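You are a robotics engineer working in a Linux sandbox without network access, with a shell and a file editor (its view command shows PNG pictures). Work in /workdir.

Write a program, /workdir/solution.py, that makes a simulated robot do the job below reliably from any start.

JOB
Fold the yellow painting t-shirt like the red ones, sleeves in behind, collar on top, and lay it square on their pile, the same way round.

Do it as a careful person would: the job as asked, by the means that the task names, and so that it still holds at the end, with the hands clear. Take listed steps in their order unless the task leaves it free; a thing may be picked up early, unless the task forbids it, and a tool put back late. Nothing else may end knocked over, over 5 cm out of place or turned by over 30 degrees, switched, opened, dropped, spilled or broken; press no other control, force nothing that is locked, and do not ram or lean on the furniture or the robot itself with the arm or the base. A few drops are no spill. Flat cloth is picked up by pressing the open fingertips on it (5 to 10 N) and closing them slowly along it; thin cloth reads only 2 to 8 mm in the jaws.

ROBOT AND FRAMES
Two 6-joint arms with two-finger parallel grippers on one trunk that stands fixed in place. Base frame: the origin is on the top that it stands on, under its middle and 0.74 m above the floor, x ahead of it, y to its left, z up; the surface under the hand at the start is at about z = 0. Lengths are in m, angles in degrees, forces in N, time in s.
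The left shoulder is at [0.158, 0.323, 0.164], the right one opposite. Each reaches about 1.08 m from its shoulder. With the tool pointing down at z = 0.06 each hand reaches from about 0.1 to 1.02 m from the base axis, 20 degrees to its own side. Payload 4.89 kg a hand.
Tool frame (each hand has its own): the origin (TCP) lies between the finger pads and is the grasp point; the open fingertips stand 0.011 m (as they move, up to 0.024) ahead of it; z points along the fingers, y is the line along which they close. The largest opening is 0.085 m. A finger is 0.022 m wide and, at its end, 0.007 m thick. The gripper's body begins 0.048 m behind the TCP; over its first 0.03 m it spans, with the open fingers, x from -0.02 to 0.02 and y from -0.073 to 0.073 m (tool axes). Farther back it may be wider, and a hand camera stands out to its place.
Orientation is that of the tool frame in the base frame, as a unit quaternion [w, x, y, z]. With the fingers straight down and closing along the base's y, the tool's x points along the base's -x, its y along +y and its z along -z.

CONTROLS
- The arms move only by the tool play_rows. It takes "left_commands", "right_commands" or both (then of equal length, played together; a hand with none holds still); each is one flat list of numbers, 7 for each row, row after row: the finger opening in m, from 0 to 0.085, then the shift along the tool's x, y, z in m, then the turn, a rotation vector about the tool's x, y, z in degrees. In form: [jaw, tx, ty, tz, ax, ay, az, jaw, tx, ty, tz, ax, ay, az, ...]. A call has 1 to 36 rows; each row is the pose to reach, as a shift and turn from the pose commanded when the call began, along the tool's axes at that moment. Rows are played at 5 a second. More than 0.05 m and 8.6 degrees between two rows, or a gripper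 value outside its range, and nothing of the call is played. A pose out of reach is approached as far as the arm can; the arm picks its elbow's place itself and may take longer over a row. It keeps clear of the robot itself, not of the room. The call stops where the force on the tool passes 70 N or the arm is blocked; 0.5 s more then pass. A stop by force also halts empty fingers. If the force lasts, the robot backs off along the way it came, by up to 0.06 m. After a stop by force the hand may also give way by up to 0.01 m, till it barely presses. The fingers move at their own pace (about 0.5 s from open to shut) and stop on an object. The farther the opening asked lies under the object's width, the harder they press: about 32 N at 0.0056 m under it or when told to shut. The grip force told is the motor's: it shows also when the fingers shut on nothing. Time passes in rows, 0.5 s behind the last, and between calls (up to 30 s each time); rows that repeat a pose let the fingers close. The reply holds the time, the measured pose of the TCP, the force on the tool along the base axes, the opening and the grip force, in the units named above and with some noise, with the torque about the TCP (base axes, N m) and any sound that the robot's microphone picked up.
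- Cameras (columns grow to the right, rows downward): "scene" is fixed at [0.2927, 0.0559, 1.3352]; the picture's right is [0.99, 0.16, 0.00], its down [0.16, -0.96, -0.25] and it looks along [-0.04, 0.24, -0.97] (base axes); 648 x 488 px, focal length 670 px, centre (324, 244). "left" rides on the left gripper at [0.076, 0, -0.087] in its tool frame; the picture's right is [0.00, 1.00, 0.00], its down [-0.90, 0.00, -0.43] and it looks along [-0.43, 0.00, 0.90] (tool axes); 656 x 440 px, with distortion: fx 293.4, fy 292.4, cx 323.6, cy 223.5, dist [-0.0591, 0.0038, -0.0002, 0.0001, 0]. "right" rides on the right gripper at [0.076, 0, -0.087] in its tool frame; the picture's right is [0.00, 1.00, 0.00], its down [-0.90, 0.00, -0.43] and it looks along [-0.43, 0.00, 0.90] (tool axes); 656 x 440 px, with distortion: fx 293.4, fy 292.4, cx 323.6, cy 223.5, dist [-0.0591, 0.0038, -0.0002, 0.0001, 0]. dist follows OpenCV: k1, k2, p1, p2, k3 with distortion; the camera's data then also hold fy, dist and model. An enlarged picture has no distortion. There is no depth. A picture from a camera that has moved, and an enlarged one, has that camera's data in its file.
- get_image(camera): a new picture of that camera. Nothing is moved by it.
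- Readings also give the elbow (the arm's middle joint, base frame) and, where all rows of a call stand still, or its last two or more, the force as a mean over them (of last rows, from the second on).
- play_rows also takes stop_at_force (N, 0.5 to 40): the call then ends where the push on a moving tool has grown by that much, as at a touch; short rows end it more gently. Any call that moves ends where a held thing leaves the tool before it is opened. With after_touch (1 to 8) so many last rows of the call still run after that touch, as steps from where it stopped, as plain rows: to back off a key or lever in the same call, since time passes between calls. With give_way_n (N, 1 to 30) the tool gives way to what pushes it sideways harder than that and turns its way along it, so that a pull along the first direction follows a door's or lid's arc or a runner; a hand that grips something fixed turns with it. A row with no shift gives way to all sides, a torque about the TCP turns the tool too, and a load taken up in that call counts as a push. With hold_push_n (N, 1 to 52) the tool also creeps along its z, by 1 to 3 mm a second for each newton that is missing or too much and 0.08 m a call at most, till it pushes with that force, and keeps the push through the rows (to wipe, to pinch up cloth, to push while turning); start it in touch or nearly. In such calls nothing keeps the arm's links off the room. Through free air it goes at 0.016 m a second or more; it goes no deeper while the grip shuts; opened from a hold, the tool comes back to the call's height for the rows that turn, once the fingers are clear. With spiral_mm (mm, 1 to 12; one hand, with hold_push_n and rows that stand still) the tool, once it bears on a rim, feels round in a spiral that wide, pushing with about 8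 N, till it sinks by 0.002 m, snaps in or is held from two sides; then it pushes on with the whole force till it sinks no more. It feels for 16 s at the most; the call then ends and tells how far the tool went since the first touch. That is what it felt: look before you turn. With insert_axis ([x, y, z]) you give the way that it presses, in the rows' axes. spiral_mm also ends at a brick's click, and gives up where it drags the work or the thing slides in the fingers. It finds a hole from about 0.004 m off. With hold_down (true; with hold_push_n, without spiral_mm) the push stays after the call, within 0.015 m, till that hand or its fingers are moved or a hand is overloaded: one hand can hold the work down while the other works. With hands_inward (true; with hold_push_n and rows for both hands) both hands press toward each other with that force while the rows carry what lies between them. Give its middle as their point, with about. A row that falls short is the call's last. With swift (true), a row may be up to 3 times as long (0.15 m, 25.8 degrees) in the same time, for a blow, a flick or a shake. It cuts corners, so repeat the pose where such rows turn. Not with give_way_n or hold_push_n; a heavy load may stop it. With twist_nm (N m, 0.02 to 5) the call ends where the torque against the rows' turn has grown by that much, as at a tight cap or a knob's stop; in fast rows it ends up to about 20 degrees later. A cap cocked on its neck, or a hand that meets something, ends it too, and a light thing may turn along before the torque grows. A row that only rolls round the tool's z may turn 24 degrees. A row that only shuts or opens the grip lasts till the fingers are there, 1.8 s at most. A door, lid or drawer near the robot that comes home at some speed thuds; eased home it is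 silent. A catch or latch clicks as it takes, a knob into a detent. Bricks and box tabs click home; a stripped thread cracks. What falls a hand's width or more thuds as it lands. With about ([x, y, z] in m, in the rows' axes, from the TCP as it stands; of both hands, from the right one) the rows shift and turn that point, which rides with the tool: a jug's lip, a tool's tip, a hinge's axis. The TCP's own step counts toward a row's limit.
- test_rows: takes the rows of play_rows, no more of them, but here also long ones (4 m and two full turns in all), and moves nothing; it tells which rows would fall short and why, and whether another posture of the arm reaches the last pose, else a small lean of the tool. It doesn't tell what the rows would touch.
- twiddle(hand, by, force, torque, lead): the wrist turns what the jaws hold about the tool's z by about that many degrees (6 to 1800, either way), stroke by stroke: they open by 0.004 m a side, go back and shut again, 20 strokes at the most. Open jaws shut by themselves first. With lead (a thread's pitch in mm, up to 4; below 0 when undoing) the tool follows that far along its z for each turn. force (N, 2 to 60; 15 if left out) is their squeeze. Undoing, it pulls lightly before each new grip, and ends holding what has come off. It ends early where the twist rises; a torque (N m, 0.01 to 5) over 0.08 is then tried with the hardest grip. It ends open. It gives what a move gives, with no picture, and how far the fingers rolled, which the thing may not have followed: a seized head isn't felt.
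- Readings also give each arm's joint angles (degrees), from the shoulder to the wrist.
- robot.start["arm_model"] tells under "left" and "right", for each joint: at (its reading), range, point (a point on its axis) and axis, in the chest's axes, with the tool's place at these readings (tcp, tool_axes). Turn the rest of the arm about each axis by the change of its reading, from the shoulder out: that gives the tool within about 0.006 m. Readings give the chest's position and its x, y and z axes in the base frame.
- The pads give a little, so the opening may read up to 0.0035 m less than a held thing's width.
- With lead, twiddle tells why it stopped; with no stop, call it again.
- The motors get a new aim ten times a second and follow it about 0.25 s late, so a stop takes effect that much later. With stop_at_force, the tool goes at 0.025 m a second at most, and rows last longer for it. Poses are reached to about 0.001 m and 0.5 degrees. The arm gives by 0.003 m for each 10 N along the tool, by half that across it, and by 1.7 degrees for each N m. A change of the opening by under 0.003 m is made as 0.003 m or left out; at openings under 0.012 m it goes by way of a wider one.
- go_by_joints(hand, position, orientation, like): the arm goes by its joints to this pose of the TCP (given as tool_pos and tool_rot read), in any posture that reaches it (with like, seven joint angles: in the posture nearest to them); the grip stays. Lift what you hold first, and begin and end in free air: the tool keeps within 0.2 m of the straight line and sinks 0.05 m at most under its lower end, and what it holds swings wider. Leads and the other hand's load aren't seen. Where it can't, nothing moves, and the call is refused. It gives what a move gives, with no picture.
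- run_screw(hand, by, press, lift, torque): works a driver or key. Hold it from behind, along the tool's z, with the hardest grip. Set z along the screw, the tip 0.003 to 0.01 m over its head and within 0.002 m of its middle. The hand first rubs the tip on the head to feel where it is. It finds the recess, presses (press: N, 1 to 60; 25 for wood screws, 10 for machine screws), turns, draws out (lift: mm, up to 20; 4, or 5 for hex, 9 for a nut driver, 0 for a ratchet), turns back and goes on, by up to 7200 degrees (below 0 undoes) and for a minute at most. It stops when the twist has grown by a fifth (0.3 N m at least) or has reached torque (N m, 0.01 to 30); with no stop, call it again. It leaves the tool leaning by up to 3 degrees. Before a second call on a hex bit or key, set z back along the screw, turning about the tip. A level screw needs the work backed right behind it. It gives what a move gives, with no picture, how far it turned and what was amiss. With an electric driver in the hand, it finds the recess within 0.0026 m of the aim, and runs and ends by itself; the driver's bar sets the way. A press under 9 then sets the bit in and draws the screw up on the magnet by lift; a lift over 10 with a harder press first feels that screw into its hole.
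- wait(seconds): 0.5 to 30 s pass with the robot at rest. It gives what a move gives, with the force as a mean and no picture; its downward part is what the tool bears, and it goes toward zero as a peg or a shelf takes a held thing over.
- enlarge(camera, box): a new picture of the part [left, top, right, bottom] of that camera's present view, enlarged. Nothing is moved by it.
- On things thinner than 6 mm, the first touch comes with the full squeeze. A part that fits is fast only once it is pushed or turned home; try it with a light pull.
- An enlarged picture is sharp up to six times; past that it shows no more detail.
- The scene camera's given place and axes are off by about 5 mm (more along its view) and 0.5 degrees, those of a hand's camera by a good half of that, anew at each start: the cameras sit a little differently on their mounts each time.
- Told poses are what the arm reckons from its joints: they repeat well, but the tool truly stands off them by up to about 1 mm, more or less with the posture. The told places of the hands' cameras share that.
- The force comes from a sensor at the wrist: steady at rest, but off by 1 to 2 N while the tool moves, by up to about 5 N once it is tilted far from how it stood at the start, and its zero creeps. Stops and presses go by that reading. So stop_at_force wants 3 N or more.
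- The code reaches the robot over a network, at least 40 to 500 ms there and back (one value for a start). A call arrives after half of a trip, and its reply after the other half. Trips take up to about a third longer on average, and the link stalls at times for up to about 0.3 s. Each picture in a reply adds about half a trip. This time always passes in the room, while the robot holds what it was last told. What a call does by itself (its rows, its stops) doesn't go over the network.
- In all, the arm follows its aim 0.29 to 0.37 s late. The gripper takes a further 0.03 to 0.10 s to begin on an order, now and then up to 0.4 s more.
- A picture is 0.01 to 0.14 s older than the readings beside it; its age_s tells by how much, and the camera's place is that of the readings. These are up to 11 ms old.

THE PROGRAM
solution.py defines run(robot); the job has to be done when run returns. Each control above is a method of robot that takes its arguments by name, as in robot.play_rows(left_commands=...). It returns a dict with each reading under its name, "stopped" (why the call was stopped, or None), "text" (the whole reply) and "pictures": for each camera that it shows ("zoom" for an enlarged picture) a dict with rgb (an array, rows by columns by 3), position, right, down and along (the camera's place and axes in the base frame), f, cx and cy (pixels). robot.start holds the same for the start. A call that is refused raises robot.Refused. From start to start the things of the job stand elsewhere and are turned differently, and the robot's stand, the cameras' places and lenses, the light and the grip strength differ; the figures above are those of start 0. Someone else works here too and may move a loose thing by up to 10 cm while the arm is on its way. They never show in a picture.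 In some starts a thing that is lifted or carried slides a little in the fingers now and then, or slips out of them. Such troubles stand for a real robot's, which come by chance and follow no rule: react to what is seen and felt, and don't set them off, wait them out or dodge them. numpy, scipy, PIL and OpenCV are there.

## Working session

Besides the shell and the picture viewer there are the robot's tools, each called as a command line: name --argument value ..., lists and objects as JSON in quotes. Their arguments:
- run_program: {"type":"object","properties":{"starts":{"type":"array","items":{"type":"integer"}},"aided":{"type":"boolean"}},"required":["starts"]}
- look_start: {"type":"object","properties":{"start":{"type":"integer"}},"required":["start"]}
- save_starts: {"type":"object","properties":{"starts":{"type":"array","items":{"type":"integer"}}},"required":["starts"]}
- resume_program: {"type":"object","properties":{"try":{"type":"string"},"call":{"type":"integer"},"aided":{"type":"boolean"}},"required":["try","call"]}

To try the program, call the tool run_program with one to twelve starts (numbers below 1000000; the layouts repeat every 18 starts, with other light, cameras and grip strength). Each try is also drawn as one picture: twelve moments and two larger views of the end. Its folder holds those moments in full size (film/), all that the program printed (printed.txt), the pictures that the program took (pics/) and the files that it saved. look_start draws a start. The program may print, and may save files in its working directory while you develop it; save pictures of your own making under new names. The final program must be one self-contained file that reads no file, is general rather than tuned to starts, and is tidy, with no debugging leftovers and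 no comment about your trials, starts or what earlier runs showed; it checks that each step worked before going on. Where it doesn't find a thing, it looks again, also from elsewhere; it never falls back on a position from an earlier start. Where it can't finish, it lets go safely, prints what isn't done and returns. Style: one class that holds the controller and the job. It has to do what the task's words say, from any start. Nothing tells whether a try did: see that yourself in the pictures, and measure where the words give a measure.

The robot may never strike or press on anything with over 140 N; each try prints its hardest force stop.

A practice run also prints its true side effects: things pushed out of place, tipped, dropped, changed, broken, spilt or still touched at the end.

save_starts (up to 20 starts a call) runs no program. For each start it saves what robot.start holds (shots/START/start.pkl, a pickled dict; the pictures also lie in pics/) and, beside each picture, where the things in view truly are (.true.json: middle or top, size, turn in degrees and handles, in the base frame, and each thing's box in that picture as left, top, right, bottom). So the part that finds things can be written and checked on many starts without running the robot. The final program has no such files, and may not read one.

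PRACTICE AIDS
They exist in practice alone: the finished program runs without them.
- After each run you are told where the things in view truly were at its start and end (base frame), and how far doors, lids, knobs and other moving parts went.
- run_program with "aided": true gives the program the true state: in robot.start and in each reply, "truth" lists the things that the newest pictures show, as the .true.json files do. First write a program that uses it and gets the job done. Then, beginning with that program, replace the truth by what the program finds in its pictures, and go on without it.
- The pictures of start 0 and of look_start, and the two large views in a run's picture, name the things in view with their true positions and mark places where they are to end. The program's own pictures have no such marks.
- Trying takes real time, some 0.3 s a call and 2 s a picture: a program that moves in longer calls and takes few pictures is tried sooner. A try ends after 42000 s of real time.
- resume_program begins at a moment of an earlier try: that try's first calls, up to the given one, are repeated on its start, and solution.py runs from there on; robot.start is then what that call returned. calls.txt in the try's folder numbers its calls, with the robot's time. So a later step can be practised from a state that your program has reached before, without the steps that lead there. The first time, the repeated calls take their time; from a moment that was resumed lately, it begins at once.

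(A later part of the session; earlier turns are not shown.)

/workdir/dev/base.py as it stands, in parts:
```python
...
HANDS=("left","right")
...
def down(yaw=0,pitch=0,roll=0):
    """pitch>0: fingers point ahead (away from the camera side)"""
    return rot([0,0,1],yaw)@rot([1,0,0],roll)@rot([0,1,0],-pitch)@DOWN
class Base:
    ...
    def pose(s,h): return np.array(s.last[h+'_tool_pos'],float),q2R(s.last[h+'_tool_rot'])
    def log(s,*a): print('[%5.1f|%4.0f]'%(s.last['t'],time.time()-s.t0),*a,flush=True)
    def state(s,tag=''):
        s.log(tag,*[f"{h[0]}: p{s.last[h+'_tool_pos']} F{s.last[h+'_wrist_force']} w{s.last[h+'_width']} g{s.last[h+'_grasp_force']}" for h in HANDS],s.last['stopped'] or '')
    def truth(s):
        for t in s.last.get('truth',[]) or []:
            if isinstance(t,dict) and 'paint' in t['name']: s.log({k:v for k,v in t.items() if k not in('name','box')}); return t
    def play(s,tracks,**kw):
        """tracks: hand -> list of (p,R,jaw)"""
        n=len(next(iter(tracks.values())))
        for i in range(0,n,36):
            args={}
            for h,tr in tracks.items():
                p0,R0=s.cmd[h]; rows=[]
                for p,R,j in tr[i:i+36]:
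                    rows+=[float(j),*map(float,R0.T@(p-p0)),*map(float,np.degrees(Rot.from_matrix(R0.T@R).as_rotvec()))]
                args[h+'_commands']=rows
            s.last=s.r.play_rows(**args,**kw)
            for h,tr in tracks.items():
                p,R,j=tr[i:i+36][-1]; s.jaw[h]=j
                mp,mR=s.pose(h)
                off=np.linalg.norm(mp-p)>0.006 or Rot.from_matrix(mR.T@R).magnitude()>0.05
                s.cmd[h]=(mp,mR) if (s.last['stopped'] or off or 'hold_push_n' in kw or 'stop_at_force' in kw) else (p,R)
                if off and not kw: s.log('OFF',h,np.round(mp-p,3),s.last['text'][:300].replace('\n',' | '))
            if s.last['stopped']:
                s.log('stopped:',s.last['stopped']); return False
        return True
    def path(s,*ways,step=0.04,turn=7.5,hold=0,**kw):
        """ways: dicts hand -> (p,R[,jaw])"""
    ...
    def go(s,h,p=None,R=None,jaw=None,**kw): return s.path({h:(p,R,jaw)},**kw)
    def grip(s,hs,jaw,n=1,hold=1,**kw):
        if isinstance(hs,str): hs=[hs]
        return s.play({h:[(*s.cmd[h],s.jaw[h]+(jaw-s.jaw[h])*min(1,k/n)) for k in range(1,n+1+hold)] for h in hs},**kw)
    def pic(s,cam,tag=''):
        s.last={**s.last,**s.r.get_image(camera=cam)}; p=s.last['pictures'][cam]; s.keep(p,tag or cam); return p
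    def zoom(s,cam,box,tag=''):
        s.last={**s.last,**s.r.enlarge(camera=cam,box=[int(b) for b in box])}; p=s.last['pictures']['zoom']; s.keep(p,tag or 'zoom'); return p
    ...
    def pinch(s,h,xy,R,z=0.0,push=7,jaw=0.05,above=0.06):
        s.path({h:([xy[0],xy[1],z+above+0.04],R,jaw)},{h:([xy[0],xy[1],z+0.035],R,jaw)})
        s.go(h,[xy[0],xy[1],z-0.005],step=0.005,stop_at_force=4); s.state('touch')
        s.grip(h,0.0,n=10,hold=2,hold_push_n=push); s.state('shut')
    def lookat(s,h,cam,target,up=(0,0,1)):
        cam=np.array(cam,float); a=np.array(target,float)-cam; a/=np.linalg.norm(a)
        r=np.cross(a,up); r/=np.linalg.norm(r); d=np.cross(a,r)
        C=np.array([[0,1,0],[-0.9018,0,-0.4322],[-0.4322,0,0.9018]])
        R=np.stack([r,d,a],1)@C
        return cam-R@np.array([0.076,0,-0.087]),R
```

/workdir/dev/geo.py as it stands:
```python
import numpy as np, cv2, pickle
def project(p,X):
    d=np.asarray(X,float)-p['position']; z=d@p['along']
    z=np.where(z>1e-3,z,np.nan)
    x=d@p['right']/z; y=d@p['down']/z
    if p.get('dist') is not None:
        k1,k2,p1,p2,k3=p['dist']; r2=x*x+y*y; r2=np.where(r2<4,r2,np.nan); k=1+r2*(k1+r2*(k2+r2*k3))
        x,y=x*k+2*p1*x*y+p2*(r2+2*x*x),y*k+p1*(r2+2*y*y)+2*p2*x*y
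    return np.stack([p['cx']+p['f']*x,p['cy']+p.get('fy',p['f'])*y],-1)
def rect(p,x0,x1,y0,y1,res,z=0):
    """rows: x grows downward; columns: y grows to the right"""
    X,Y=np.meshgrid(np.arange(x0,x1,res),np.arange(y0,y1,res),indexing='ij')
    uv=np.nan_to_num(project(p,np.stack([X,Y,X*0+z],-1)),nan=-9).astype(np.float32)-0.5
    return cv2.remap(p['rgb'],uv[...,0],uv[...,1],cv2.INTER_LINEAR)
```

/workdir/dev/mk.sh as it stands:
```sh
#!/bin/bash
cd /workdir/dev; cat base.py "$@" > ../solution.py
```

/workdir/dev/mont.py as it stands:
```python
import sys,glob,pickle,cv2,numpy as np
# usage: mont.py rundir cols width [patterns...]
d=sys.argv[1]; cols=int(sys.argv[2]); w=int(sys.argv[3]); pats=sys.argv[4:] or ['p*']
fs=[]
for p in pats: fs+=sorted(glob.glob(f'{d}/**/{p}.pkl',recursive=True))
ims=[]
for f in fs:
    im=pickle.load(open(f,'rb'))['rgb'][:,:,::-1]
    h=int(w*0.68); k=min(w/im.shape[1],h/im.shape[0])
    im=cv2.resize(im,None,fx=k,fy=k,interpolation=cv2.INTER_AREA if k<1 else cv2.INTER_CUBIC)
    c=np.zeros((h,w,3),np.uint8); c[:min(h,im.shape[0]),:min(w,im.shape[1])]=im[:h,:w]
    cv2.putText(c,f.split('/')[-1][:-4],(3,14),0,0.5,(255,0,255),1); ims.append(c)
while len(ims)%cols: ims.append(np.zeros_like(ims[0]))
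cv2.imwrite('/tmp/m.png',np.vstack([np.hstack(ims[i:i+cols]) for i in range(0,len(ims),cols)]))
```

```bash
cd /workdir; head -c 1500 runs/005_start0/printed.txt | cut -c1-260; cd dev; python3 - <<'EOF'
s=open('base.py').read()
s=s.replace("s.last['text'][:300].replace('\\n',' | ')","s.note()")
s=s.replace("    def state(","""    def note(s,t=None):
        return ' | '.join(l for l in (t or s.last['text']).split('\\n') if not l.startswith(('t:','left_','right_','chest','left joints','right joints')))
    def state(""")
s=s.replace("s.log({k:v for k,v in t.items() if k not in('name','box')})","s.log('own',t['own_corners'],'neck',t['neck'],'open',t['lies_open'],'top',t['top_z'])")
s=s.replace("print('[%5.1f|%4.0f]'%(s.last['t'],time.time()-s.t0),*a,flush=True)","print('[%5.1f|%4.0f]'%(s.last['t'],time.time()-s.t0),*a,flush=True,file=open('log.txt','a'))")
s+='''    def test(s,h,p,R):
        p0,R0=s.cmd[h]
        r=s.r.test_rows(**{h+'_commands':[s.jaw[h],*map(float,R0.T@(np.array(p)-p0)),*map(float,np.degrees(Rot.from_matrix(R0.T@R).as_rotvec()))]})
        return r
'''
open('base.py','w').write(s)
EOF
cat > e2.py <<'EOF'
def run(robot):
    s=Base(robot)
    s.path({'right':([0.33,0.1,0.25],down(0,0)),'left':([0.45,0.45,0.35],down(0,0))})
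    r=s.test('right',[0.135,0.18,0.02],down(60)); s.log(r)
    r=s.test('right',[0.135,0.18,0.02],down(0)); s.log(r['text'])
    r=s.test('right',[0.3,0.1,0.02],down(0)); s.log(r['text'])
    s.go('left',[0.2,0.85,0.45],down(0,0)); s.state(); s.log(s.last['left_joint angles'])
    s.pinch('right',(0.135,0.18),down(0))
    s.pic('scene'); s.pic('right')
    s.go('right',[0.135,0.18,0.15]); s.state(); s.pic('scene');s.pic('right'); s.truth()
    s.path({'right':([0.3,0.0,0.45],down(0))},{'right':([0.3,-0.1,0.65],down(0))},hold=3); s.state(); s.pic('scene'); s.truth()
    s.go('left',[0.45,0.45,0.35],down(0,0))
    s.go('left',*s.lookat('left',[0.4,0.55,0.5],[0.3,-0.1,0.3])); s.state()
    s.pic('left'); s.truth()
    s.zoom('left',[160,0,496,330])
    s.go('right',R=down(-60),hold=4); s.zoom('left',[160,0,496,330])
    s.go('right',R=down(-120),hold=4); s.zoom('left',[160,0,496,330]); s.truth()
EOF
./mk.sh e2.py
```

```text
[  3.7|   2] OFF right [ 0.052 -0.022  0.105] t: 3.7 | left_tool_pos: [0.4499, 0.4501, 0.3501] | left_tool_rot: [0.001, 0.001, 1.0, 0.001] | left_wrist_force: [-0.3, 0.5, -0.1] | left_moment: [-0.09, -0.02, -0.02] | left_width: 0.0853 | left_grasp_force: 0.0 |
[  5.3|   4] touch l: p[0.45, 0.4501, 0.3501] F[-0.1, 0.8, -0.3] w0.0853 g0.1 r: p[0.1874, 0.1583, 0.1401] F[0.1, 0.3, 0.1] w0.0504 g0.0 
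[  9.9|  11] shut l: p[0.45, 0.4501, 0.3501] F[-0.5, 0.6, -0.5] w0.0853 g0.0 r: p[0.1879, 0.1584, 0.0959] F[-0.1, -0.2, 0.3] w0.0 g25.7 
[ 11.2|  18] OFF right [ 0.042 -0.017 -0.043] t: 11.2 | left_tool_pos: [0.45, 0.4501, 0.3501] | left_tool_rot: [0.001, 0.001, 1.0, 0.001] | left_wrist_force: [-0.4, 0.6, -0.4] | left_moment: [-0.09, -0.04, 0.0] | left_width: 0.0853 | left_grasp_force: 0.0 | le
[ 11.2|  18]  l: p[0.45, 0.4501, 0.3501] F[-0.4, 0.6, -0.4] w0.0853 g0.0 r: p[0.1768, 0.1631, 0.1071] F[0.4, 0.0, -0.6] w0.0 g25.4 
[ 11.2|  19] {'centre': [0.231, 0.147, 0.026], 'corners': [[0.347, 0.159, 0.005], [0.257, 0.244, 0.031], [0.104, 0.191, 0.007], [0.244, 0.033, 0.008]], 'top_z': 0.073, 'own_corners': [[0.212, 0.146, 0.001], [0.266, 0.107, 0.001], [0.301, 0.082, 0.005], [0.141,
[ 16.0|  23] OFF right [-0.002  0.003 -0
```

run_program --starts '[0]' --aided true

```text
start 0: the program ran to its end; ended at 40 s after 23 calls; force stops 0; side effects: smock is still touched; picture: runs/006_start0/film.png
truly, at the start (base frame, m): painting t-shirt middle [0.231, 0.147, 0.026], its own corners (two of the hem, then the upper outer ends) [[0.212, 0.146, 0.001], [0.266, 0.107, 0.001], [0.301, 0.082, 0.005], [0.141, 0.188, 0.001]], the middle of its top edge [0.277, 0.042, 0.001], 24% lying open; teal box left front ear middle [0.47, 0.622, 0.002], turned to -0.0 degrees (shut 90.0, open 0.0); teal box left side middle [0.382, 0.622, 0.002], turned to 0.0 degrees (shut 90.0, open 0.0); teal box front wall middle [0.468, 0.745, 0.002], turned to -0.0 degrees (shut 90.0, open 0.0); teal box wall top middle [0.493, 0.745, 0.002], turned to -0.0 degrees (shut 90.0, open 0.0); teal box inner wall middle [0.517, 0.745, 0.002], turned to 0.0 degrees (shut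 90.0, open 0.0); teal box middle [0.382, 0.745, 0.002], turned 90.0 degrees; teal box left back ear middle [0.297, 0.622, 0.002], turned to 0.0 degrees (shut 90.0, open 0.0); teal box back wall middle [0.296, 0.745, 0.002], turned to -0.0 degrees (shut 90.0, open 0.0); folded red t-shirt middle [0.31, 0.433, 0.031], turned 85.0 degrees; teal box right front ear middle [0.47, 0.868, 0.002], turned to -0.0 degrees (shut 90.0, open 0.0); folded red t-shirt middle [0.3, 0.435, 0.01], turned 83.0 degrees; teal box left lid wing middle [0.213, 0.632, 0.002], turned to 0.0 degrees (shut 90.0, open 0.0); teal box right side middle [0.382, 0.868, 0.002], turned to 0.0 degrees (shut 90.0, open 0.0); teal box lid middle [0.216, 0.745, 0.002], turned to -0.0 degrees (shut 90.0, open 0.0); teal box right back ear middle [0.297, 0.868, 0.002], turned to 0.0 degrees (shut 90.0, open 0.0)
truly, at the end (base frame, m): painting t-shirt middle [0.288, -0.118, 0.427], its own corners (two of the hem, then the upper outer ends) [[0.336, -0.052, 0.381], [0.303, -0.178, 0.222], [0.248, -0.156, 0.219], [0.296, -0.099, 0.622]], the middle of its top edge [0.268, -0.075, 0.422], 11% lying open; folded red t-shirt middle [0.31, 0.433, 0.031], turned 85.0 degrees; folded red t-shirt middle [0.3, 0.435, 0.01], turned 83.0 degrees
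truly, parts that move: teal box left front ear turns from 90 (shut) to 0 (open) degrees: -0 at the start, -0 to -0 on the way, -0 at the end; teal box left side turns from 90 (shut) to 0 (open) degrees: 0 at the start, 0 to 0 on the way, 0 at the end; teal box front wall turns from 90 (shut) to 0 (open) degrees: -0 at the start, -0 to -0 on the way, -0 at the end; teal box wall top turns from 90 (shut) to 0 (open) degrees: -0 at the start, -0 to -0 on the way, -0 at the end; teal box inner wall turns from 90 (shut) to 0 (open) degrees: 0 at the start, 0 to 0 on the way, 0 at the end; teal box left back ear turns from 90 (shut) to 0 (open) degrees: 0 at the start, 0 to 0 on the way, 0 at the end; teal box back wall turns from 90 (shut) to 0 (open) degrees: -0 at the start, -0 to -0 on the way, -0 at the end; teal box right front ear turns from 90 (shut) to 0 (open) degrees: -0 at the start, -0 to -0 on the way, -0 at the end
```

```bash
cd /workdir; d=$(ls -d runs/* | tail -1); cat $d/log.txt | cut -c1-700; python3 dev/mont.py $d 3 520
```

```text
[  1.8|   1] {'stopped': None, 'text': 'right hand would fall short: row 1 (row 1: the arm would meet the other arm; short by 0.078 m and 15.0 degrees; no clear posture reaches the last pose from here; it does with the tool turned by [8.0, 13.0, 0.0] degrees about the base axes)', 'right hand would fall short': 'row 1 (row 1: the arm would meet the other arm; short by 0.078 m and 15.0 degrees; no clear posture reaches the last pose from here; it does with the tool turned by [8.0, 13.0, 0.0] degrees about the base axes)', 'truth': [{'name': 'painting t-shirt', 'centre': [0.231, 0.147, 0.026], 'corners': [[0.347, 0.159, 0.005], [0.257, 0.244, 0.031], [0.104, 0.191, 0.007], [0.244, 0.033, 0.008
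[  1.8|   1] right hand would fall short: row 1 (row 1: the arm would meet the other arm; short by 0.072 m and 0.0 degrees; no clear posture reaches the last pose from here; it does with the tool turned by [0.0, 30.0, 0.0] degrees about the base axes)
[  1.8|   1] every row is in reach
[  5.4|   3]  l: p[0.1995, 0.8498, 0.4504] F[-0.3, -0.1, -1.0] w0.0853 g0.1 r: p[0.3295, 0.1004, 0.2499] F[-0.1, -0.1, -0.2] w0.0853 g0.2 
[  5.4|   3] [-89.3, -6.3, 0.0, 80.6, 74.3, 89.9, -89.4]
[  9.5|  21] stopped: stopped in row 4 (right hand): the force on the tool changed by as much as was asked; the commanded pose now lies on the row's line, as far along as the tool got
[  9.5|  21] touch l: p[0.1994, 0.8498, 0.4503] F[0.0, -0.2, -0.8] w0.0853 g0.0 r: p[0.1349, 0.1805, 0.0247] F[-0.2, -0.3, 2.5] w0.0499 g0.6 stopped in row 4 (right hand): the force on the tool changed by as much as was asked; the commanded pose now lies on the row's line, as far along as the tool got
[ 18.0| 124] shut l: p[0.1994, 0.8498, 0.4503] F[0.0, -0.7, -0.6] w0.0853 g0.1 r: p[0.1355, 0.1812, 0.0277] F[-0.1, 1.2, 7.0] w0.0075 g16.3 
[ 19.9| 146]  l: p[0.1994, 0.8498, 0.4503] F[0.0, -0.6, -0.9] w0.0853 g0.0 r: p[0.1339, 0.1794, 0.1465] F[0.2, 0.0, -0.4] w0.0073 g15.8 
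[ 19.9| 150] own [[0.212, 0.146, 0.001], [0.266, 0.107, 0.001], [0.299, 0.082, 0.006], [0.138, 0.179, 0.121]] neck [0.237, 0.055, 0.002] open 0.22 top 0.145
[ 24.8| 198]  l: p[0.1994, 0.8499, 0.4502] F[-0.3, -0.4, -0.8] w0.0853 g0.1 r: p[0.2972, -0.0972, 0.6489] F[0.2, 0.6, -1.4] w0.0073 g15.7 
[ 24.8| 200] own [[0.248, -0.078, 0.381], [0.377, -0.048, 0.226], [0.387, -0.106, 0.223], [0.301, -0.098, 0.623]] neck [0.3, -0.131, 0.422] open 0.12 top 0.647
[ 32.6| 272]  l: p[0.3841, 0.453, 0.4375] F[1.5, -2.4, -0.8] w0.0853 g0.0 r: p[0.2972, -0.0971, 0.6489] F[0.1, 0.2, -1.2] w0.0073 g15.3 
[ 32.6| 274] own [[0.246, -0.075, 0.382], [0.374, -0.056, 0.225], [0.378, -0.115, 0.222], [0.301, -0.098, 0.623]] neck [0.295, -0.132, 0.423] open 0.12 top 0.647
[ 39.7| 349] own [[0.335, -0.051, 0.381], [0.305, -0.178, 0.222], [0.248, -0.157, 0.219], [0.296, -0.099, 0.622]] neck [0.268, -0.075, 0.422] open 0.12 top 0.648
```

View /tmp/m.png

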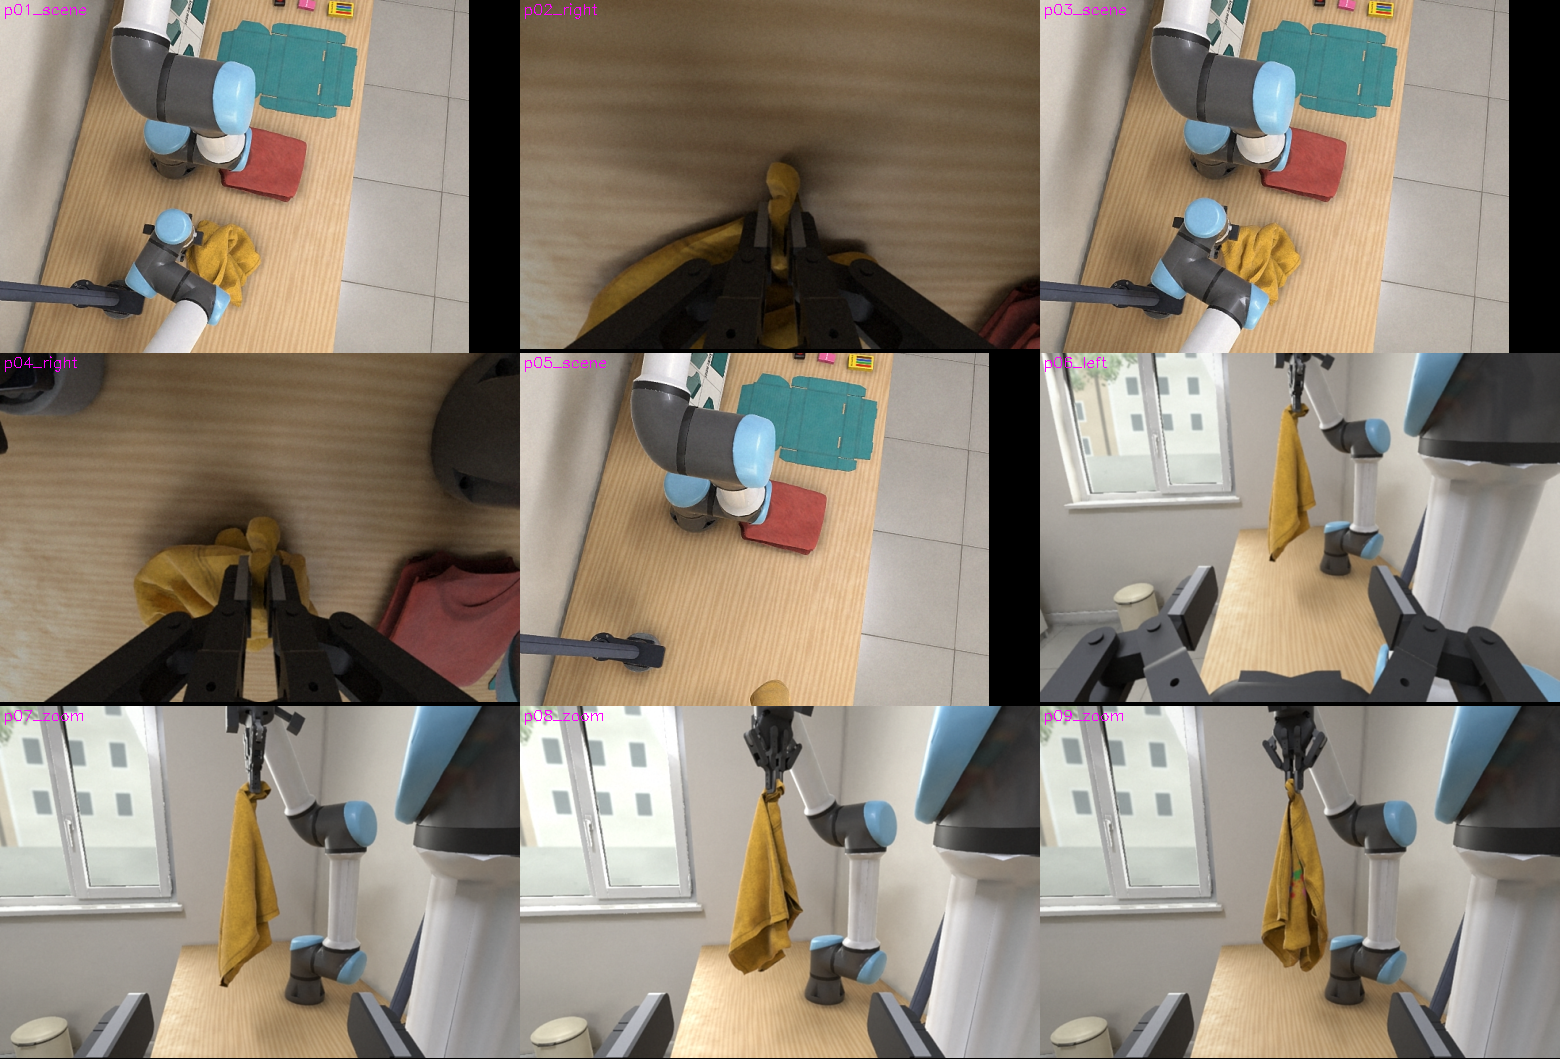

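```bash
cd /workdir; ls . dev runs; cat runs/006_start0/calls.txt | tr '\n' ';'
```

```text
.:
dev
pics
runs
shots
solution.py
start0

dev:
base.py
e1.py
e2.py
geo.py
mk.sh
mont.py

runs:
002_start1
003_start0
004_start0
005_start0
006_start0
1 1.8 s play_rows;2 1.9 s test_rows;3 2.0 s test_rows;4 2.1 s test_rows;5 5.4 s play_rows;6 8.0 s play_rows;7 9.5 s play_rows;8 18.0 s play_rows;9 18.1 s get_image;10 18.3 s get_image;11 19.9 s play_rows;12 20.0 s get_image;13 20.2 s get_image;14 24.8 s play_rows;15 24.9 s get_image;16 28.5 s play_rows;17 32.6 s play_rows;18 32.8 s get_image;19 32.9 s enlarge;20 36.2 s play_rows;21 36.3 s enlarge;22 39.7 s play_rows;23 39.8 s enlarge;
```

```bash
cd /workdir/dev; cat >> base.py <<'EOF'
    def over(s,h,x,y,z,yaw=0):
        """camera at x,y,z looking straight down"""
        R=down(yaw,-25.6); return np.array([x,y,z])-R@np.array([0.076,0,-0.087]),R
EOF
cat > e3.py <<'EOF'
def run(robot):
    s=Base(robot); s.state()
    s.path({'right':([0.32,0.1,0.47],down(0)),'left':([0.45,0.55,0.4],down(0))},{'right':([0.32,0.1,0.42],down(0))},step=0.05)
    s.path({'right':([0.32,-0.3,0.05],down(0))},{'right':([0.32,-0.33,0.035],down(0)),},step=0.04); s.state(); s.truth()
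    s.path({'left':s.over('left',0.40,0.05,0.5)},step=0.05); s.state()
    s.pic('left'); s.truth(); s.zoom('left',[100,40,420,280]); s.pic('scene')
EOF
./mk.sh e3.py; cat > last.sh <<'EOF'
#!/bin/bash
cd /workdir; d=$(ls -d runs/* | tail -1); echo $d; cat $d/log.txt | cut -c1-${W:-330}; tail -5 $d/printed.txt; python3 dev/mont.py $d "$@"
EOF
chmod +x last.sh
```

```text
(no output)
```

resume_program --try "006_start0" --call 14 --aided true

```text
start 0: the program ran to its end; ended at 35 s after 6 calls; force stops 0; side effects: smock is still touched; picture: runs/007_start0/film.png
truly, at the start (base frame, m): painting t-shirt middle [0.231, 0.147, 0.026], its own corners (two of the hem, then the upper outer ends) [[0.212, 0.146, 0.001], [0.266, 0.107, 0.001], [0.301, 0.082, 0.005], [0.141, 0.188, 0.001]], the middle of its top edge [0.277, 0.042, 0.001], 24% lying open; teal box left front ear middle [0.47, 0.622, 0.002], turned to -0.0 degrees (shut 90.0, open 0.0); teal box left side middle [0.382, 0.622, 0.002], turned to 0.0 degrees (shut 90.0, open 0.0); teal box front wall middle [0.468, 0.745, 0.002], turned to -0.0 degrees (shut 90.0, open 0.0); teal box wall top middle [0.493, 0.745, 0.002], turned to -0.0 degrees (shut 90.0, open 0.0); teal box inner wall middle [0.517, 0.745, 0.002], turned to 0.0 degrees (shut 90.0, open 0.0); teal box middle [0.382, 0.745, 0.002], turned 90.0 degrees; teal box left back ear middle [0.297, 0.622, 0.002], turned to 0.0 degrees (shut 90.0, open 0.0); teal box back wall middle [0.296, 0.745, 0.002], turned to -0.0 degrees (shut 90.0, open 0.0); folded red t-shirt middle [0.31, 0.433, 0.031], turned 85.0 degrees; teal box right front ear middle [0.47, 0.868, 0.002], turned to -0.0 degrees (shut 90.0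, open 0.0); folded red t-shirt middle [0.3, 0.435, 0.01], turned 83.0 degrees; teal box left lid wing middle [0.213, 0.632, 0.002], turned to 0.0 degrees (shut 90.0, open 0.0); teal box right side middle [0.382, 0.868, 0.002], turned to 0.0 degrees (shut 90.0, open 0.0); teal box lid middle [0.216, 0.745, 0.002], turned to -0.0 degrees (shut 90.0, open 0.0); teal box right back ear middle [0.297, 0.868, 0.002], turned to 0.0 degrees (shut 90.0, open 0.0)
truly, at the end (base frame, m): painting t-shirt middle [0.366, -0.148, 0.016], its own corners (two of the hem, then the upper outer ends) [[0.298, -0.078, 0.003], [0.434, 0.058, 0.012], [0.436, -0.002, 0.002], [0.326, -0.331, 0.01]], the middle of its top edge [0.367, -0.169, 0.012], 31% lying open
truly, parts that move: teal box left front ear turns from 90 (shut) to 0 (open) degrees: -0 at the start, -0 to -0 on the way, -0 at the end; teal box left side turns from 90 (shut) to 0 (open) degrees: 0 at the start, 0 to 0 on the way, 0 at the end; teal box front wall turns from 90 (shut) to 0 (open) degrees: -0 at the start, -0 to -0 on the way, -0 at the end; teal box wall top turns from 90 (shut) to 0 (open) degrees: -0 at the start, -0 to -0 on the way, -0 at the end; teal box inner wall turns from 90 (shut) to 0 (open) degrees: 0 at the start, 0 to 0 on the way, 0 at the end; teal box left back ear turns from 90 (shut) to 0 (open) degrees: 0 at the start, 0 to 0 on the way, 0 at the end; teal box back wall turns from 90 (shut) to 0 (open) degrees: -0 at the start, -0 to -0 on the way, -0 at the end; teal box right front ear turns from 90 (shut) to 0 (open) degrees: -0 at the start, -0 to -0 on the way, -0 at the end
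```

```bash
/workdir/dev/last.sh 2 656 p01* p02*
```

```text
runs/007_start0
[ 24.8|   0]  l: p[0.1996, 0.8498, 0.4501] F[-0.3, -0.4, -0.8] w0.0853 g0.2 r: p[0.2972, -0.0971, 0.6489] F[0.2, 0.6, -1.4] w0.0073 g15.9 
[ 31.1|  97]  l: p[0.4498, 0.5492, 0.4004] F[-0.7, 0.8, -1.0] w0.0853 g0.0 r: p[0.3219, -0.3304, 0.036] F[-0.2, 0.9, 0.6] w0.0073 g15.7 
[ 31.1|  97] own [[0.298, -0.078, 0.002], [0.434, 0.059, 0.012], [0.436, -0.001, 0.002], [0.326, -0.331, 0.01]] neck [0.368, -0.169, 0.012] open 0.31 top 0.048
[ 34.1| 147]  l: p[0.4292, 0.0497, 0.389] F[-0.7, -0.5, -0.2] w0.0853 g0.1 r: p[0.3218, -0.3312, 0.036] F[-0.2, 1.3, 0.6] w0.0073 g16.1 
[ 34.1| 149] own [[0.298, -0.078, 0.003], [0.434, 0.058, 0.012], [0.436, -0.002, 0.002], [0.325, -0.332, 0.01]] neck [0.367, -0.169, 0.012] open 0.31 top 0.048
```

View /tmp/m.png

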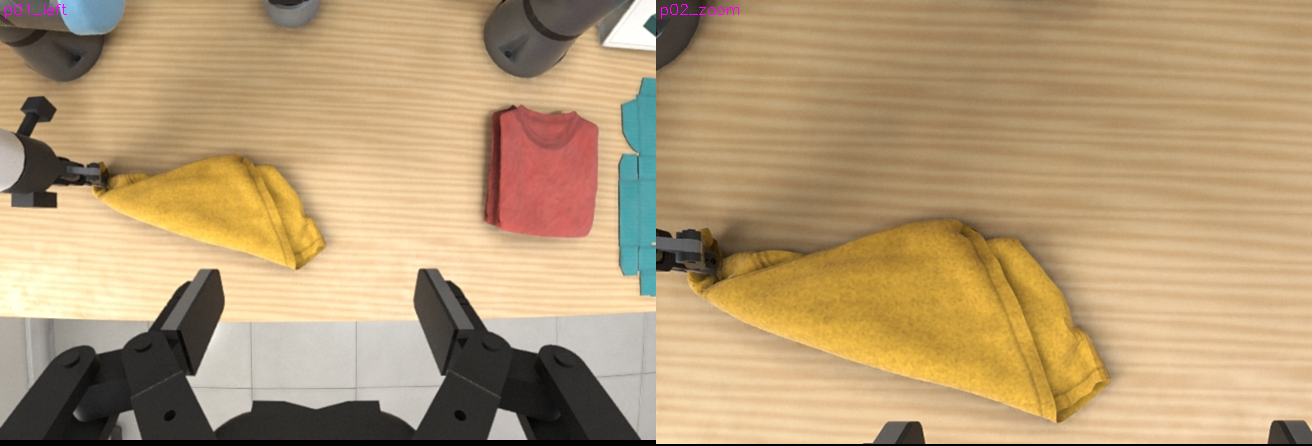

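```bash
cd /workdir; cat runs/007_start0/calls.txt | tr '\n' ';'; echo; python3 - <<'EOF'
import sys; sys.path.insert(0,'/workdir/dev')
from geo import *
import json
def feat(rgb):
    f=cv2.GaussianBlur(rgb.astype(np.float32),(0,0),0.8)+4
    return np.log(f[...,1]/f[...,2]),np.log(f[...,0]/f[...,1])
for s in range(18):
    d=pickle.load(open(f'/workdir/shots/{s}/start.pkl','rb'))['pictures']
    T=json.load(open(f'/workdir/shots/{s}/pics/000_scene.true.json'))['things']
    y=[t for t in T if 'paint' in t['name']][0]['centre']; r=[t for t in T if 'red' in t['name']][0]['centre']
    out=f'{s:2d}'
    for c in('scene','left','right'):
        p=d[c]; a,b=feat(p['rgb']); out+=' | '+c[0]
        for nm,P in(('Y',y),('R',r),('T',[0.5,0,0])):
            if nm=='T' and c!='scene':
                tp=pickle.load(open(f'/workdir/shots/{s}/start.pkl','rb'))[c+'_tool_pos']; P=[0.47,tp[1]-0.25,0]
            u,v=project(p,np.array(P))
            if 8<u<640 and 8<v<(270 if c!='scene' else 480):
                u,v=int(u),int(v); sl=np.s_[v-7:v+8,u-7:u+8]
                out+=f' {nm}{np.median(a[sl]):5.2f},{np.median(b[sl]):4.2f},{int(np.median(p["rgb"][sl][...,1])):3d}'
    print(out)
EOF
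```

```text
1 1.8 s play_rows;2 1.9 s test_rows;3 2.0 s test_rows;4 2.1 s test_rows;5 5.4 s play_rows;6 8.0 s play_rows;7 9.5 s play_rows;8 18.0 s play_rows;9 18.1 s get_image;10 18.3 s get_image;11 19.9 s play_rows;12 20.0 s get_image;13 20.2 s get_image;14 24.8 s play_rows;15 27.4 s play_rows;16 31.1 s play_rows;17 34.1 s play_rows;18 34.2 s get_image;19 34.4 s enlarge;20 34.5 s get_image;
 0 | s Y 0.94,0.26,161 R 0.09,0.76, 74 T 0.25,0.17,189 | l R 0.08,0.70, 90 T 0.22,0.12,223 | r Y 0.94,0.25,107 R 0.07,0.71, 51 T 0.23,0.14,134
 1 | s Y 0.90,0.26,140 R 0.08,0.76, 61 T 0.18,0.14, 56 | l R 0.08,0.72, 74 T 0.20,0.11,214 | r T 0.19,0.16,186
 2 | s Y 0.89,0.28,138 R 0.05,0.77, 54 T 0.23,0.18,158 | l Y 0.84,0.25,169 T 0.21,0.17,197 | r T 0.25,0.20,162
 3 | s Y 0.96,0.28,122 R 0.13,0.76, 70 | l T 0.32,0.23,155 | r Y 0.94,0.24,144 R 0.12,0.71, 89 T 0.04,-0.00,255
 4 | s Y 0.91,0.26,142 R 0.06,0.73, 70 T 0.22,0.16,163 | l Y 0.84,0.24,169 R 0.07,0.72, 86 T 0.21,0.15,199 | r T 0.21,0.20,177
 5 | s Y 0.92,0.31,141 R 0.09,0.79, 68 T 0.24,0.22,162 | l Y 0.79,0.13,177 R 0.02,0.62, 82 T 0.17,0.04,204 | r T 0.22,0.18,160
 6 | s Y 0.94,0.26,133 R 0.10,0.75, 56 T 0.26,0.17,160 | l R 0.14,0.81, 54 T 0.26,0.19,179 | r T 0.22,0.15,194
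 7 | s Y 0.95,0.29,158 R 0.08,0.09, 64 | l T 0.33,0.22,141 | r Y 0.85,0.29,166 R 0.13,0.78, 83 T 0.04,0.02,249
 8 | s Y 0.92,0.25,170 R 0.10,0.72, 89 T 0.23,0.15,200 | l Y 0.93,0.27,159 R 0.12,0.75, 84 T 0.25,0.14,193 | r Y 0.93,0.28,188 R 0.09,0.67,105 T 0.24,0.17,213
 9 | s Y 0.93,0.28,157 R 0.13,0.76, 79 T 0.26,0.19,184 | l Y 0.94,0.30,166 R 0.15,0.79, 81 T 0.25,0.18,198 | r Y 0.87,0.28,160 T 0.19,0.16,209
10 | s Y 0.93,0.27,129 R 0.10,0.78, 53 T 0.24,0.18,150 | l R 0.08,0.74, 61 T 0.19,0.13,186 | r T 0.22,0.19,184
11 | s Y 0.92,0.27,147 R 0.08,0.72, 82 | l Y 0.93,0.28,146 T 0.29,0.20,160 | r T 0.07,0.06,107
12 | s Y 0.98,0.30,147 R 0.15,0.79, 68 T 0.20,0.18,104 | l T 0.23,0.18,196 | r T 0.24,0.17,195
13 | s Y 0.93,0.26,155 T 0.26,0.16,178 | l Y 1.01,0.34,136 R 0.09,0.75, 86 T 0.23,0.16,213 | r Y 0.91,0.27,169 T 0.24,0.16,194
14 | s Y 0.95,0.28,142 R 0.13,0.78, 61 T 0.28,0.18,168 | l R 0.16,0.81, 71 T 0.27,0.21,193 | r T 0.24,0.19,163
15 | s Y 0.96,0.32,117 R 0.13,0.81, 45 T 0.27,0.22,143 | l R 0.09,0.78, 51 T 0.21,0.17,173 | r Y 0.91,0.29,120 T 0.22,0.18,154
16 | s Y 0.92,0.24,154 R 0.11,0.74, 63 T 0.25,0.15,189 | l R 0.05,0.63, 79 T 0.19,0.06,217 | r T 0.19,0.15,185
17 | s Y 0.98,0.27,137 R 0.14,0.75, 73 T 0.29,0.17,169 | l R 0.09,0.75, 80 T 0.20,0.16,201 | r R 0.09,0.69, 83 T 0.21,0.15,194
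```

```bash
cd /workdir/dev; cat > vis.py <<'EOF'
def project(p,X):
    d=np.asarray(X,float)-p['position']; z=d@p['along']
    z=np.where(z>1e-3,z,np.nan)
    x=d@p['right']/z; y=d@p['down']/z
    if p.get('dist') is not None:
        k1,k2,p1,p2,k3=p['dist']; r2=x*x+y*y; r2=np.where(r2<4,r2,np.nan); k=1+r2*(k1+r2*(k2+r2*k3))
        x,y=x*k+2*p1*x*y+p2*(r2+2*x*x),y*k+p1*(r2+2*y*y)+2*p2*x*y
    return np.stack([p['cx']+p['f']*x,p['cy']+p.get('fy',p['f'])*y],-1)
X0,X1,Y0,Y1,RES=-0.05,0.75,-0.6,0.6,0.002
def rect(p,z=0.005):
    X,Y=np.meshgrid(np.arange(X0,X1,RES),np.arange(Y0,Y1,RES),indexing='ij')
    uv=np.nan_to_num(project(p,np.stack([X,Y,X*0+z],-1)),nan=-9).astype(np.float32)-0.5
    return cv2.remap(p['rgb'],uv[...,0],uv[...,1],cv2.INTER_LINEAR)
def ymask(im):
    f=cv2.GaussianBlur(im.astype(np.float32),(0,0),0.8)+4
    m=((np.log(f[...,1]/f[...,2])>0.58)&(f[...,0]>f[...,1])&(f[...,1]>25)).astype(np.uint8)
    m=cv2.morphologyEx(m,cv2.MORPH_CLOSE,np.ones((3,3),np.uint8))
    cs,_=cv2.findContours(m,cv2.RETR_EXTERNAL,cv2.CHAIN_APPROX_NONE)
    c=max(cs,key=cv2.contourArea); m=np.zeros_like(m); cv2.drawContours(m,[c],0,1,-1)
    return m,np.stack([X0+c[:,0,1]*RES,Y0+c[:,0,0]*RES],1)
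def inset(m,tip,r=0.045,by=0.025):
    P=np.argwhere(m)*RES+[X0,Y0]; q=P[np.linalg.norm(P-tip,axis=1)<r].mean(0); u=(tip-q)/np.linalg.norm(tip-q)
    return tip-u*by,u
def yaw_out(u): return np.degrees(np.arctan2(-u[1],-u[0]))
def near(a,c): return (a-c+180)%360-180+c
EOF
cat >> base.py <<'EOF'
    def pinch2(s,goals,push=7,jaw=0.04,n=3,z=0.0):
        """goals: hand -> (xy,yaw)"""
        s.path({h:([*xy,z+0.09],down(a),jaw) for h,(xy,a) in goals.items()},{h:([*xy,z+0.04],down(a),jaw) for h,(xy,a) in goals.items()},step=0.05,turn=8.5)
        s.state('above')
        for h,(xy,a) in goals.items():
            s.go(h,[*xy,z+0.005],step=0.005,stop_at_force=4); s.state('touch')
        s.grip(list(goals),0.0,n=n,hold=0,hold_push_n=push); s.state('shut')
EOF
cat > e4.py <<'EOF'
def run(robot):
    s=Base(robot); s.state()
    p=s.pic('left'); m,c=ymask(rect(p)); a=s.cmd['right'][0][:2]
    tip=c[np.argmax(np.linalg.norm(c-a,axis=1))]; g,u=inset(m,tip); s.log('tip',tip,g,u,yaw_out(u))
    s.pinch2({'left':(g,near(yaw_out(u),-90))}); s.pic('left','pinch')
    d=np.linalg.norm(g-a); s.log('d',d)
    def both(x,z,d): return {'left':([x,d/2,z],down(-90)),'right':([x,-d/2,z],down(90))}
    s.path({h:(s.cmd[h][0]+[0,0,0.1],) for h in HANDS},both(0.3,0.3,d-0.02),both(0.25,0.35,d-0.02),step=0.05,turn=8.5); s.state('up'); s.truth()
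    for k in (0,0.015,0.03):
        s.path(both(0.25,0.35,d+k),hold=2); s.state('stretch %.3f'%k); s.pic('left','str')
        if s.last['right_wrist_force'][1]-s.last['left_wrist_force'][1]>6: break
    s.pic('scene'); d+=k-0.01
    s.path(both(0.17,0.28,d),both(0.2,0.2,d),both(0.42,0.04,d),both(0.47,0.035,d),step=0.05); s.state('laid'); s.truth()
    s.grip(HANDS,0.04,hold=0)
    s.path({h:(s.cmd[h][0]+[0,0,0.1],) for h in HANDS},{'left':s.over('left',0.40,0.0,0.5),'right':([0.4,-0.45,0.25],down(30))},step=0.05,turn=8.5); s.state()
    s.pic('left'); s.truth(); s.zoom('left',[150,40,500,300])
EOF
./mk.sh vis.py e4.py
```

```text
(no output)
```

resume_program --try "007_start0" --call 17 --aided true

```text
start 0: the program ran to its end; ended at 62 s after 18 calls; force stops 0; side effects: none; picture: runs/008_start0/film.png
truly, at the start (base frame, m): painting t-shirt middle [0.231, 0.147, 0.026], its own corners (two of the hem, then the upper outer ends) [[0.212, 0.146, 0.001], [0.266, 0.107, 0.001], [0.301, 0.082, 0.005], [0.141, 0.188, 0.001]], the middle of its top edge [0.277, 0.042, 0.001], 24% lying open; teal box left front ear middle [0.47, 0.622, 0.002], turned to -0.0 degrees (shut 90.0, open 0.0); teal box left side middle [0.382, 0.622, 0.002], turned to 0.0 degrees (shut 90.0, open 0.0); teal box front wall middle [0.468, 0.745, 0.002], turned to -0.0 degrees (shut 90.0, open 0.0); teal box wall top middle [0.493, 0.745, 0.002], turned to -0.0 degrees (shut 90.0, open 0.0); teal box inner wall middle [0.517, 0.745, 0.002], turned to 0.0 degrees (shut 90.0, open 0.0); teal box middle [0.382, 0.745, 0.002], turned 90.0 degrees; teal box left back ear middle [0.297, 0.622, 0.002], turned to 0.0 degrees (shut 90.0, open 0.0); teal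 box back wall middle [0.296, 0.745, 0.002], turned to -0.0 degrees (shut 90.0, open 0.0); folded red t-shirt middle [0.31, 0.433, 0.031], turned 85.0 degrees; teal box right front ear middle [0.47, 0.868, 0.002], turned to -0.0 degrees (shut 90.0, open 0.0); folded red t-shirt middle [0.3, 0.435, 0.01], turned 83.0 degrees; teal box left lid wing middle [0.213, 0.632, 0.002], turned to 0.0 degrees (shut 90.0, open 0.0); teal box right side middle [0.382, 0.868, 0.002], turned to 0.0 degrees (shut 90.0, open 0.0); teal box lid middle [0.216, 0.745, 0.002], turned to -0.0 degrees (shut 90.0, open 0.0); teal box right back ear middle [0.297, 0.868, 0.002], turned to 0.0 degrees (shut 90.0, open 0.0)
truly, at the end (base frame, m): painting t-shirt middle [0.274, -0.027, 0.015], its own corners (two of the hem, then the upper outer ends) [[0.248, 0.03, 0.002], [0.258, 0.214, 0.002], [0.317, 0.08, 0.001], [0.248, -0.202, 0.01]], the middle of its top edge [0.292, -0.105, 0.006], 33% lying open
truly, parts that move: teal box left front ear turns from 90 (shut) to 0 (open) degrees: -0 at the start, -0 to -0 on the way, -0 at the end; teal box left side turns from 90 (shut) to 0 (open) degrees: 0 at the start, 0 to 0 on the way, 0 at the end; teal box front wall turns from 90 (shut) to 0 (open) degrees: -0 at the start, -0 to -0 on the way, -0 at the end; teal box wall top turns from 90 (shut) to 0 (open) degrees: -0 at the start, -0 to -0 on the way, -0 at the end; teal box inner wall turns from 90 (shut) to 0 (open) degrees: 0 at the start, 0 to 0 on the way, 0 at the end; teal box left back ear turns from 90 (shut) to 0 (open) degrees: 0 at the start, 0 to 0 on the way, 0 at the end; teal box back wall turns from 90 (shut) to 0 (open) degrees: -0 at the start, -0 to -0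 on the way, -0 at the end; teal box right front ear turns from 90 (shut) to 0 (open) degrees: -0 at the start, -0 to -0 on the way, -0 at the end
```

```bash
W=230 /workdir/dev/last.sh 4 480
```

```text
runs/008_start0
[ 34.1|   0]  l: p[0.4294, 0.0498, 0.389] F[-0.7, -0.5, -0.2] w0.0853 g0.2 r: p[0.3218, -0.331, 0.036] F[-0.2, 1.3, 0.6] w0.0073 g15.1 
[ 34.1|   2] tip [0.436 0.054] [0.43191631 0.02933579] [0.16334755 0.98656859] -99.4012536019362
[ 37.6|  61] above l: p[0.4303, 0.0276, 0.0402] F[0.2, 1.1, -0.1] w0.0403 g0.1 r: p[0.3219, -0.3309, 0.0361] F[-0.3, 1.5, 0.6] w0.0073 g15.5 
[ 39.4|  91] stopped: stopped in row 6 (left hand): the force on the tool changed by as much as was asked; the commanded pose now lies on the row's line, as far along as the tool got
[ 39.4|  91] touch l: p[0.4306, 0.0274, 0.0255] F[0.0, 0.3, 1.3] w0.0408 g0.5 r: p[0.3219, -0.3309, 0.0361] F[-0.5, 1.4, 0.5] w0.0073 g15.7 stopped in row 6 (left hand): the force on the tool changed by as much as was asked; the c
[ 46.4| 214] shut l: p[0.4306, 0.027, 0.0271] F[0.8, -0.6, 6.5] w0.0039 g3.4 r: p[0.3219, -0.3309, 0.0361] F[-0.4, 1.3, 0.6] w0.0073 g15.9 
[ 46.4| 217] d 0.376785721843056
[ 51.0| 282] OFF left [ 0.033  0.    -0.036] the left upper arm leant on something, up to 48 N | hardest press of base, trunk or arm so far: 50 N | stops so far: 1 | stopped in row 15 (right hand): the arm was blocked (upper arm o
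[ 51.0| 282] OFF right [ 0.046 -0.001 -0.034] the left upper arm leant on something, up to 48 N | hardest press of base, trunk or arm so far: 50 N | stops so far: 1 | stopped in row 15 (right hand): the arm was blocked (upper arm 
[ 51.0| 282] stopped: stopped in row 15 (right hand): the arm was blocked (upper arm on something outside); the commanded pose is now the measured one
[ 51.0| 282] up l: p[0.2832, 0.1785, 0.3142] F[-0.3, 0.1, -0.4] w0.0023 g31.9 r: p[0.2957, -0.1796, 0.3163] F[0.0, 0.4, -0.9] w0.0073 g15.1 stopped in row 15 (right hand): the arm was blocked (upper arm on something outside); the 
[ 51.0| 282] own [[0.246, 0.035, 0.124], [0.29, 0.2, 0.299], [0.322, 0.082, 0.001], [0.296, -0.175, 0.289]] neck [0.298, -0.139, 0.087] open 0.2 top 0.316
[ 52.8| 305] OFF left [ 0.043 -0.009 -0.034] the left upper arm leant on something, up to 79 N | hardest press of base, trunk or arm so far: 127 N | stops so far: 2 | stopped in row 2 (left hand): the arm was blocked (upper arm on
[ 52.8| 305] OFF right [ 0.039  0.008 -0.029] the left upper arm leant on something, up to 79 N | hardest press of base, trunk or arm so far: 127 N | stops so far: 2 | stopped in row 2 (left hand): the arm was blocked (upper arm o
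[ 52.8| 305] stopped: stopped in row 2 (left hand): the arm was blocked (upper arm on something outside); the commanded pose is now the measured one
[ 52.8| 305] stretch 0.000 l: p[0.2928, 0.1795, 0.3162] F[-0.5, 0.9, -0.4] w0.0023 g31.9 r: p[0.2891, -0.1808, 0.3211] F[-0.1, 0.4, -0.9] w0.0073 g15.0 stopped in row 2 (left hand): the arm was blocked (upper arm on something outs
[ 54.0| 323] OFF left [ 0.035 -0.014 -0.028] the left upper arm leant on something, up to 42 N | hardest press of base, trunk or arm so far: 127 N | stops so far: 3 | stopped in row 2 (right hand): the arm was blocked (upper arm o
[ 54.0| 323] OFF right [ 0.034  0.013 -0.026] the left upper arm leant on something, up to 42 N | hardest press of base, trunk or arm so far: 127 N | stops so far: 3 | stopped in row 2 (right hand): the arm was blocked (upper arm 
[ 54.0| 323] stopped: stopped in row 2 (right hand): the arm was blocked (upper arm on something outside); the commanded pose is now the measured one
[ 54.0| 323] stretch 0.015 l: p[0.2849, 0.182, 0.3222] F[0.9, 0.0, -1.4] w0.0023 g31.8 r: p[0.2845, -0.1825, 0.3238] F[0.2, 0.3, -0.8] w0.0073 g14.5 stopped in row 2 (right hand): the arm was blocked (upper arm on something outsid
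[ 55.9| 349] OFF left [ 0.033 -0.019 -0.026] the right upper arm leant on something, up to 81 N | hardest press of base, trunk or arm so far: 139 N | stops so far: 4 | stopped in row 2 (right hand): the arm was blocked (upper arm 
[ 55.9| 349] OFF right [ 0.044  0.019 -0.026] the right upper arm leant on something, up to 81 N | hardest press of base, trunk or arm so far: 139 N | stops so far: 4 | stopped in row 2 (right hand): the arm was blocked (upper arm
[ 55.9| 349] stopped: stopped in row 2 (right hand): the arm was blocked (upper arm on something outside); the commanded pose is now the measured one
[ 55.9| 349] stretch 0.030 l: p[0.2835, 0.1839, 0.3236] F[0.3, -0.6, -1.6] w0.0023 g32.0 r: p[0.2943, -0.1847, 0.3241] F[-0.3, 0.3, -0.4] w0.0073 g15.3 stopped in row 2 (right hand): the arm was blocked (upper arm on something out
[ 57.2| 365] OFF left [-0.189 -0.014  0.284] the right upper arm leant on something, up to 72 N | hardest press of base, trunk or arm so far: 139 N | stops so far: 5 | stopped in row 2 (left hand): the arm was blocked (upper arm o
[ 57.2| 365] OFF right [-0.184  0.013  0.286] the right upper arm leant on something, up to 72 N | hardest press of base, trunk or arm so far: 139 N | stops so far: 5 | stopped in row 2 (left hand): the arm was blocked (upper arm 
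[ 57.2| 365] stopped: stopped in row 2 (left hand): the arm was blocked (upper arm on something outside); the commanded pose is now the measured one
[ 57.2| 365] laid l: p[0.2805, 0.1847, 0.3194] F[0.1, 0.2, -0.3] w0.0023 g31.5 r: p[0.2863, -0.1855, 0.3213] F[0.3, 0.2, 0.8] w0.0073 g15.8 stopped in row 2 (left hand): the arm was blocked (upper arm on something outside); the co
[ 57.2| 365] own [[0.246, 0.035, 0.134], [0.287, 0.207, 0.304], [0.315, 0.084, 0.001], [0.287, -0.18, 0.294]] neck [0.275, -0.139, 0.093] open 0.2 top 0.321
[ 61.9| 377]  l: p[0.4309, 0.0, 0.389] F[-0.7, 0.6, -0.3] w0.0403 g0.1 r: p[0.402, -0.45, 0.25] F[0.3, 0.2, -0.3] w0.04 g0.2 
[ 61.9| 378] own [[0.248, 0.03, 0.002], [0.258, 0.214, 0.002], [0.317, 0.08, 0.001], [0.248, -0.202, 0.01]] neck [0.292, -0.105, 0.006] open 0.33 top 0.054
```

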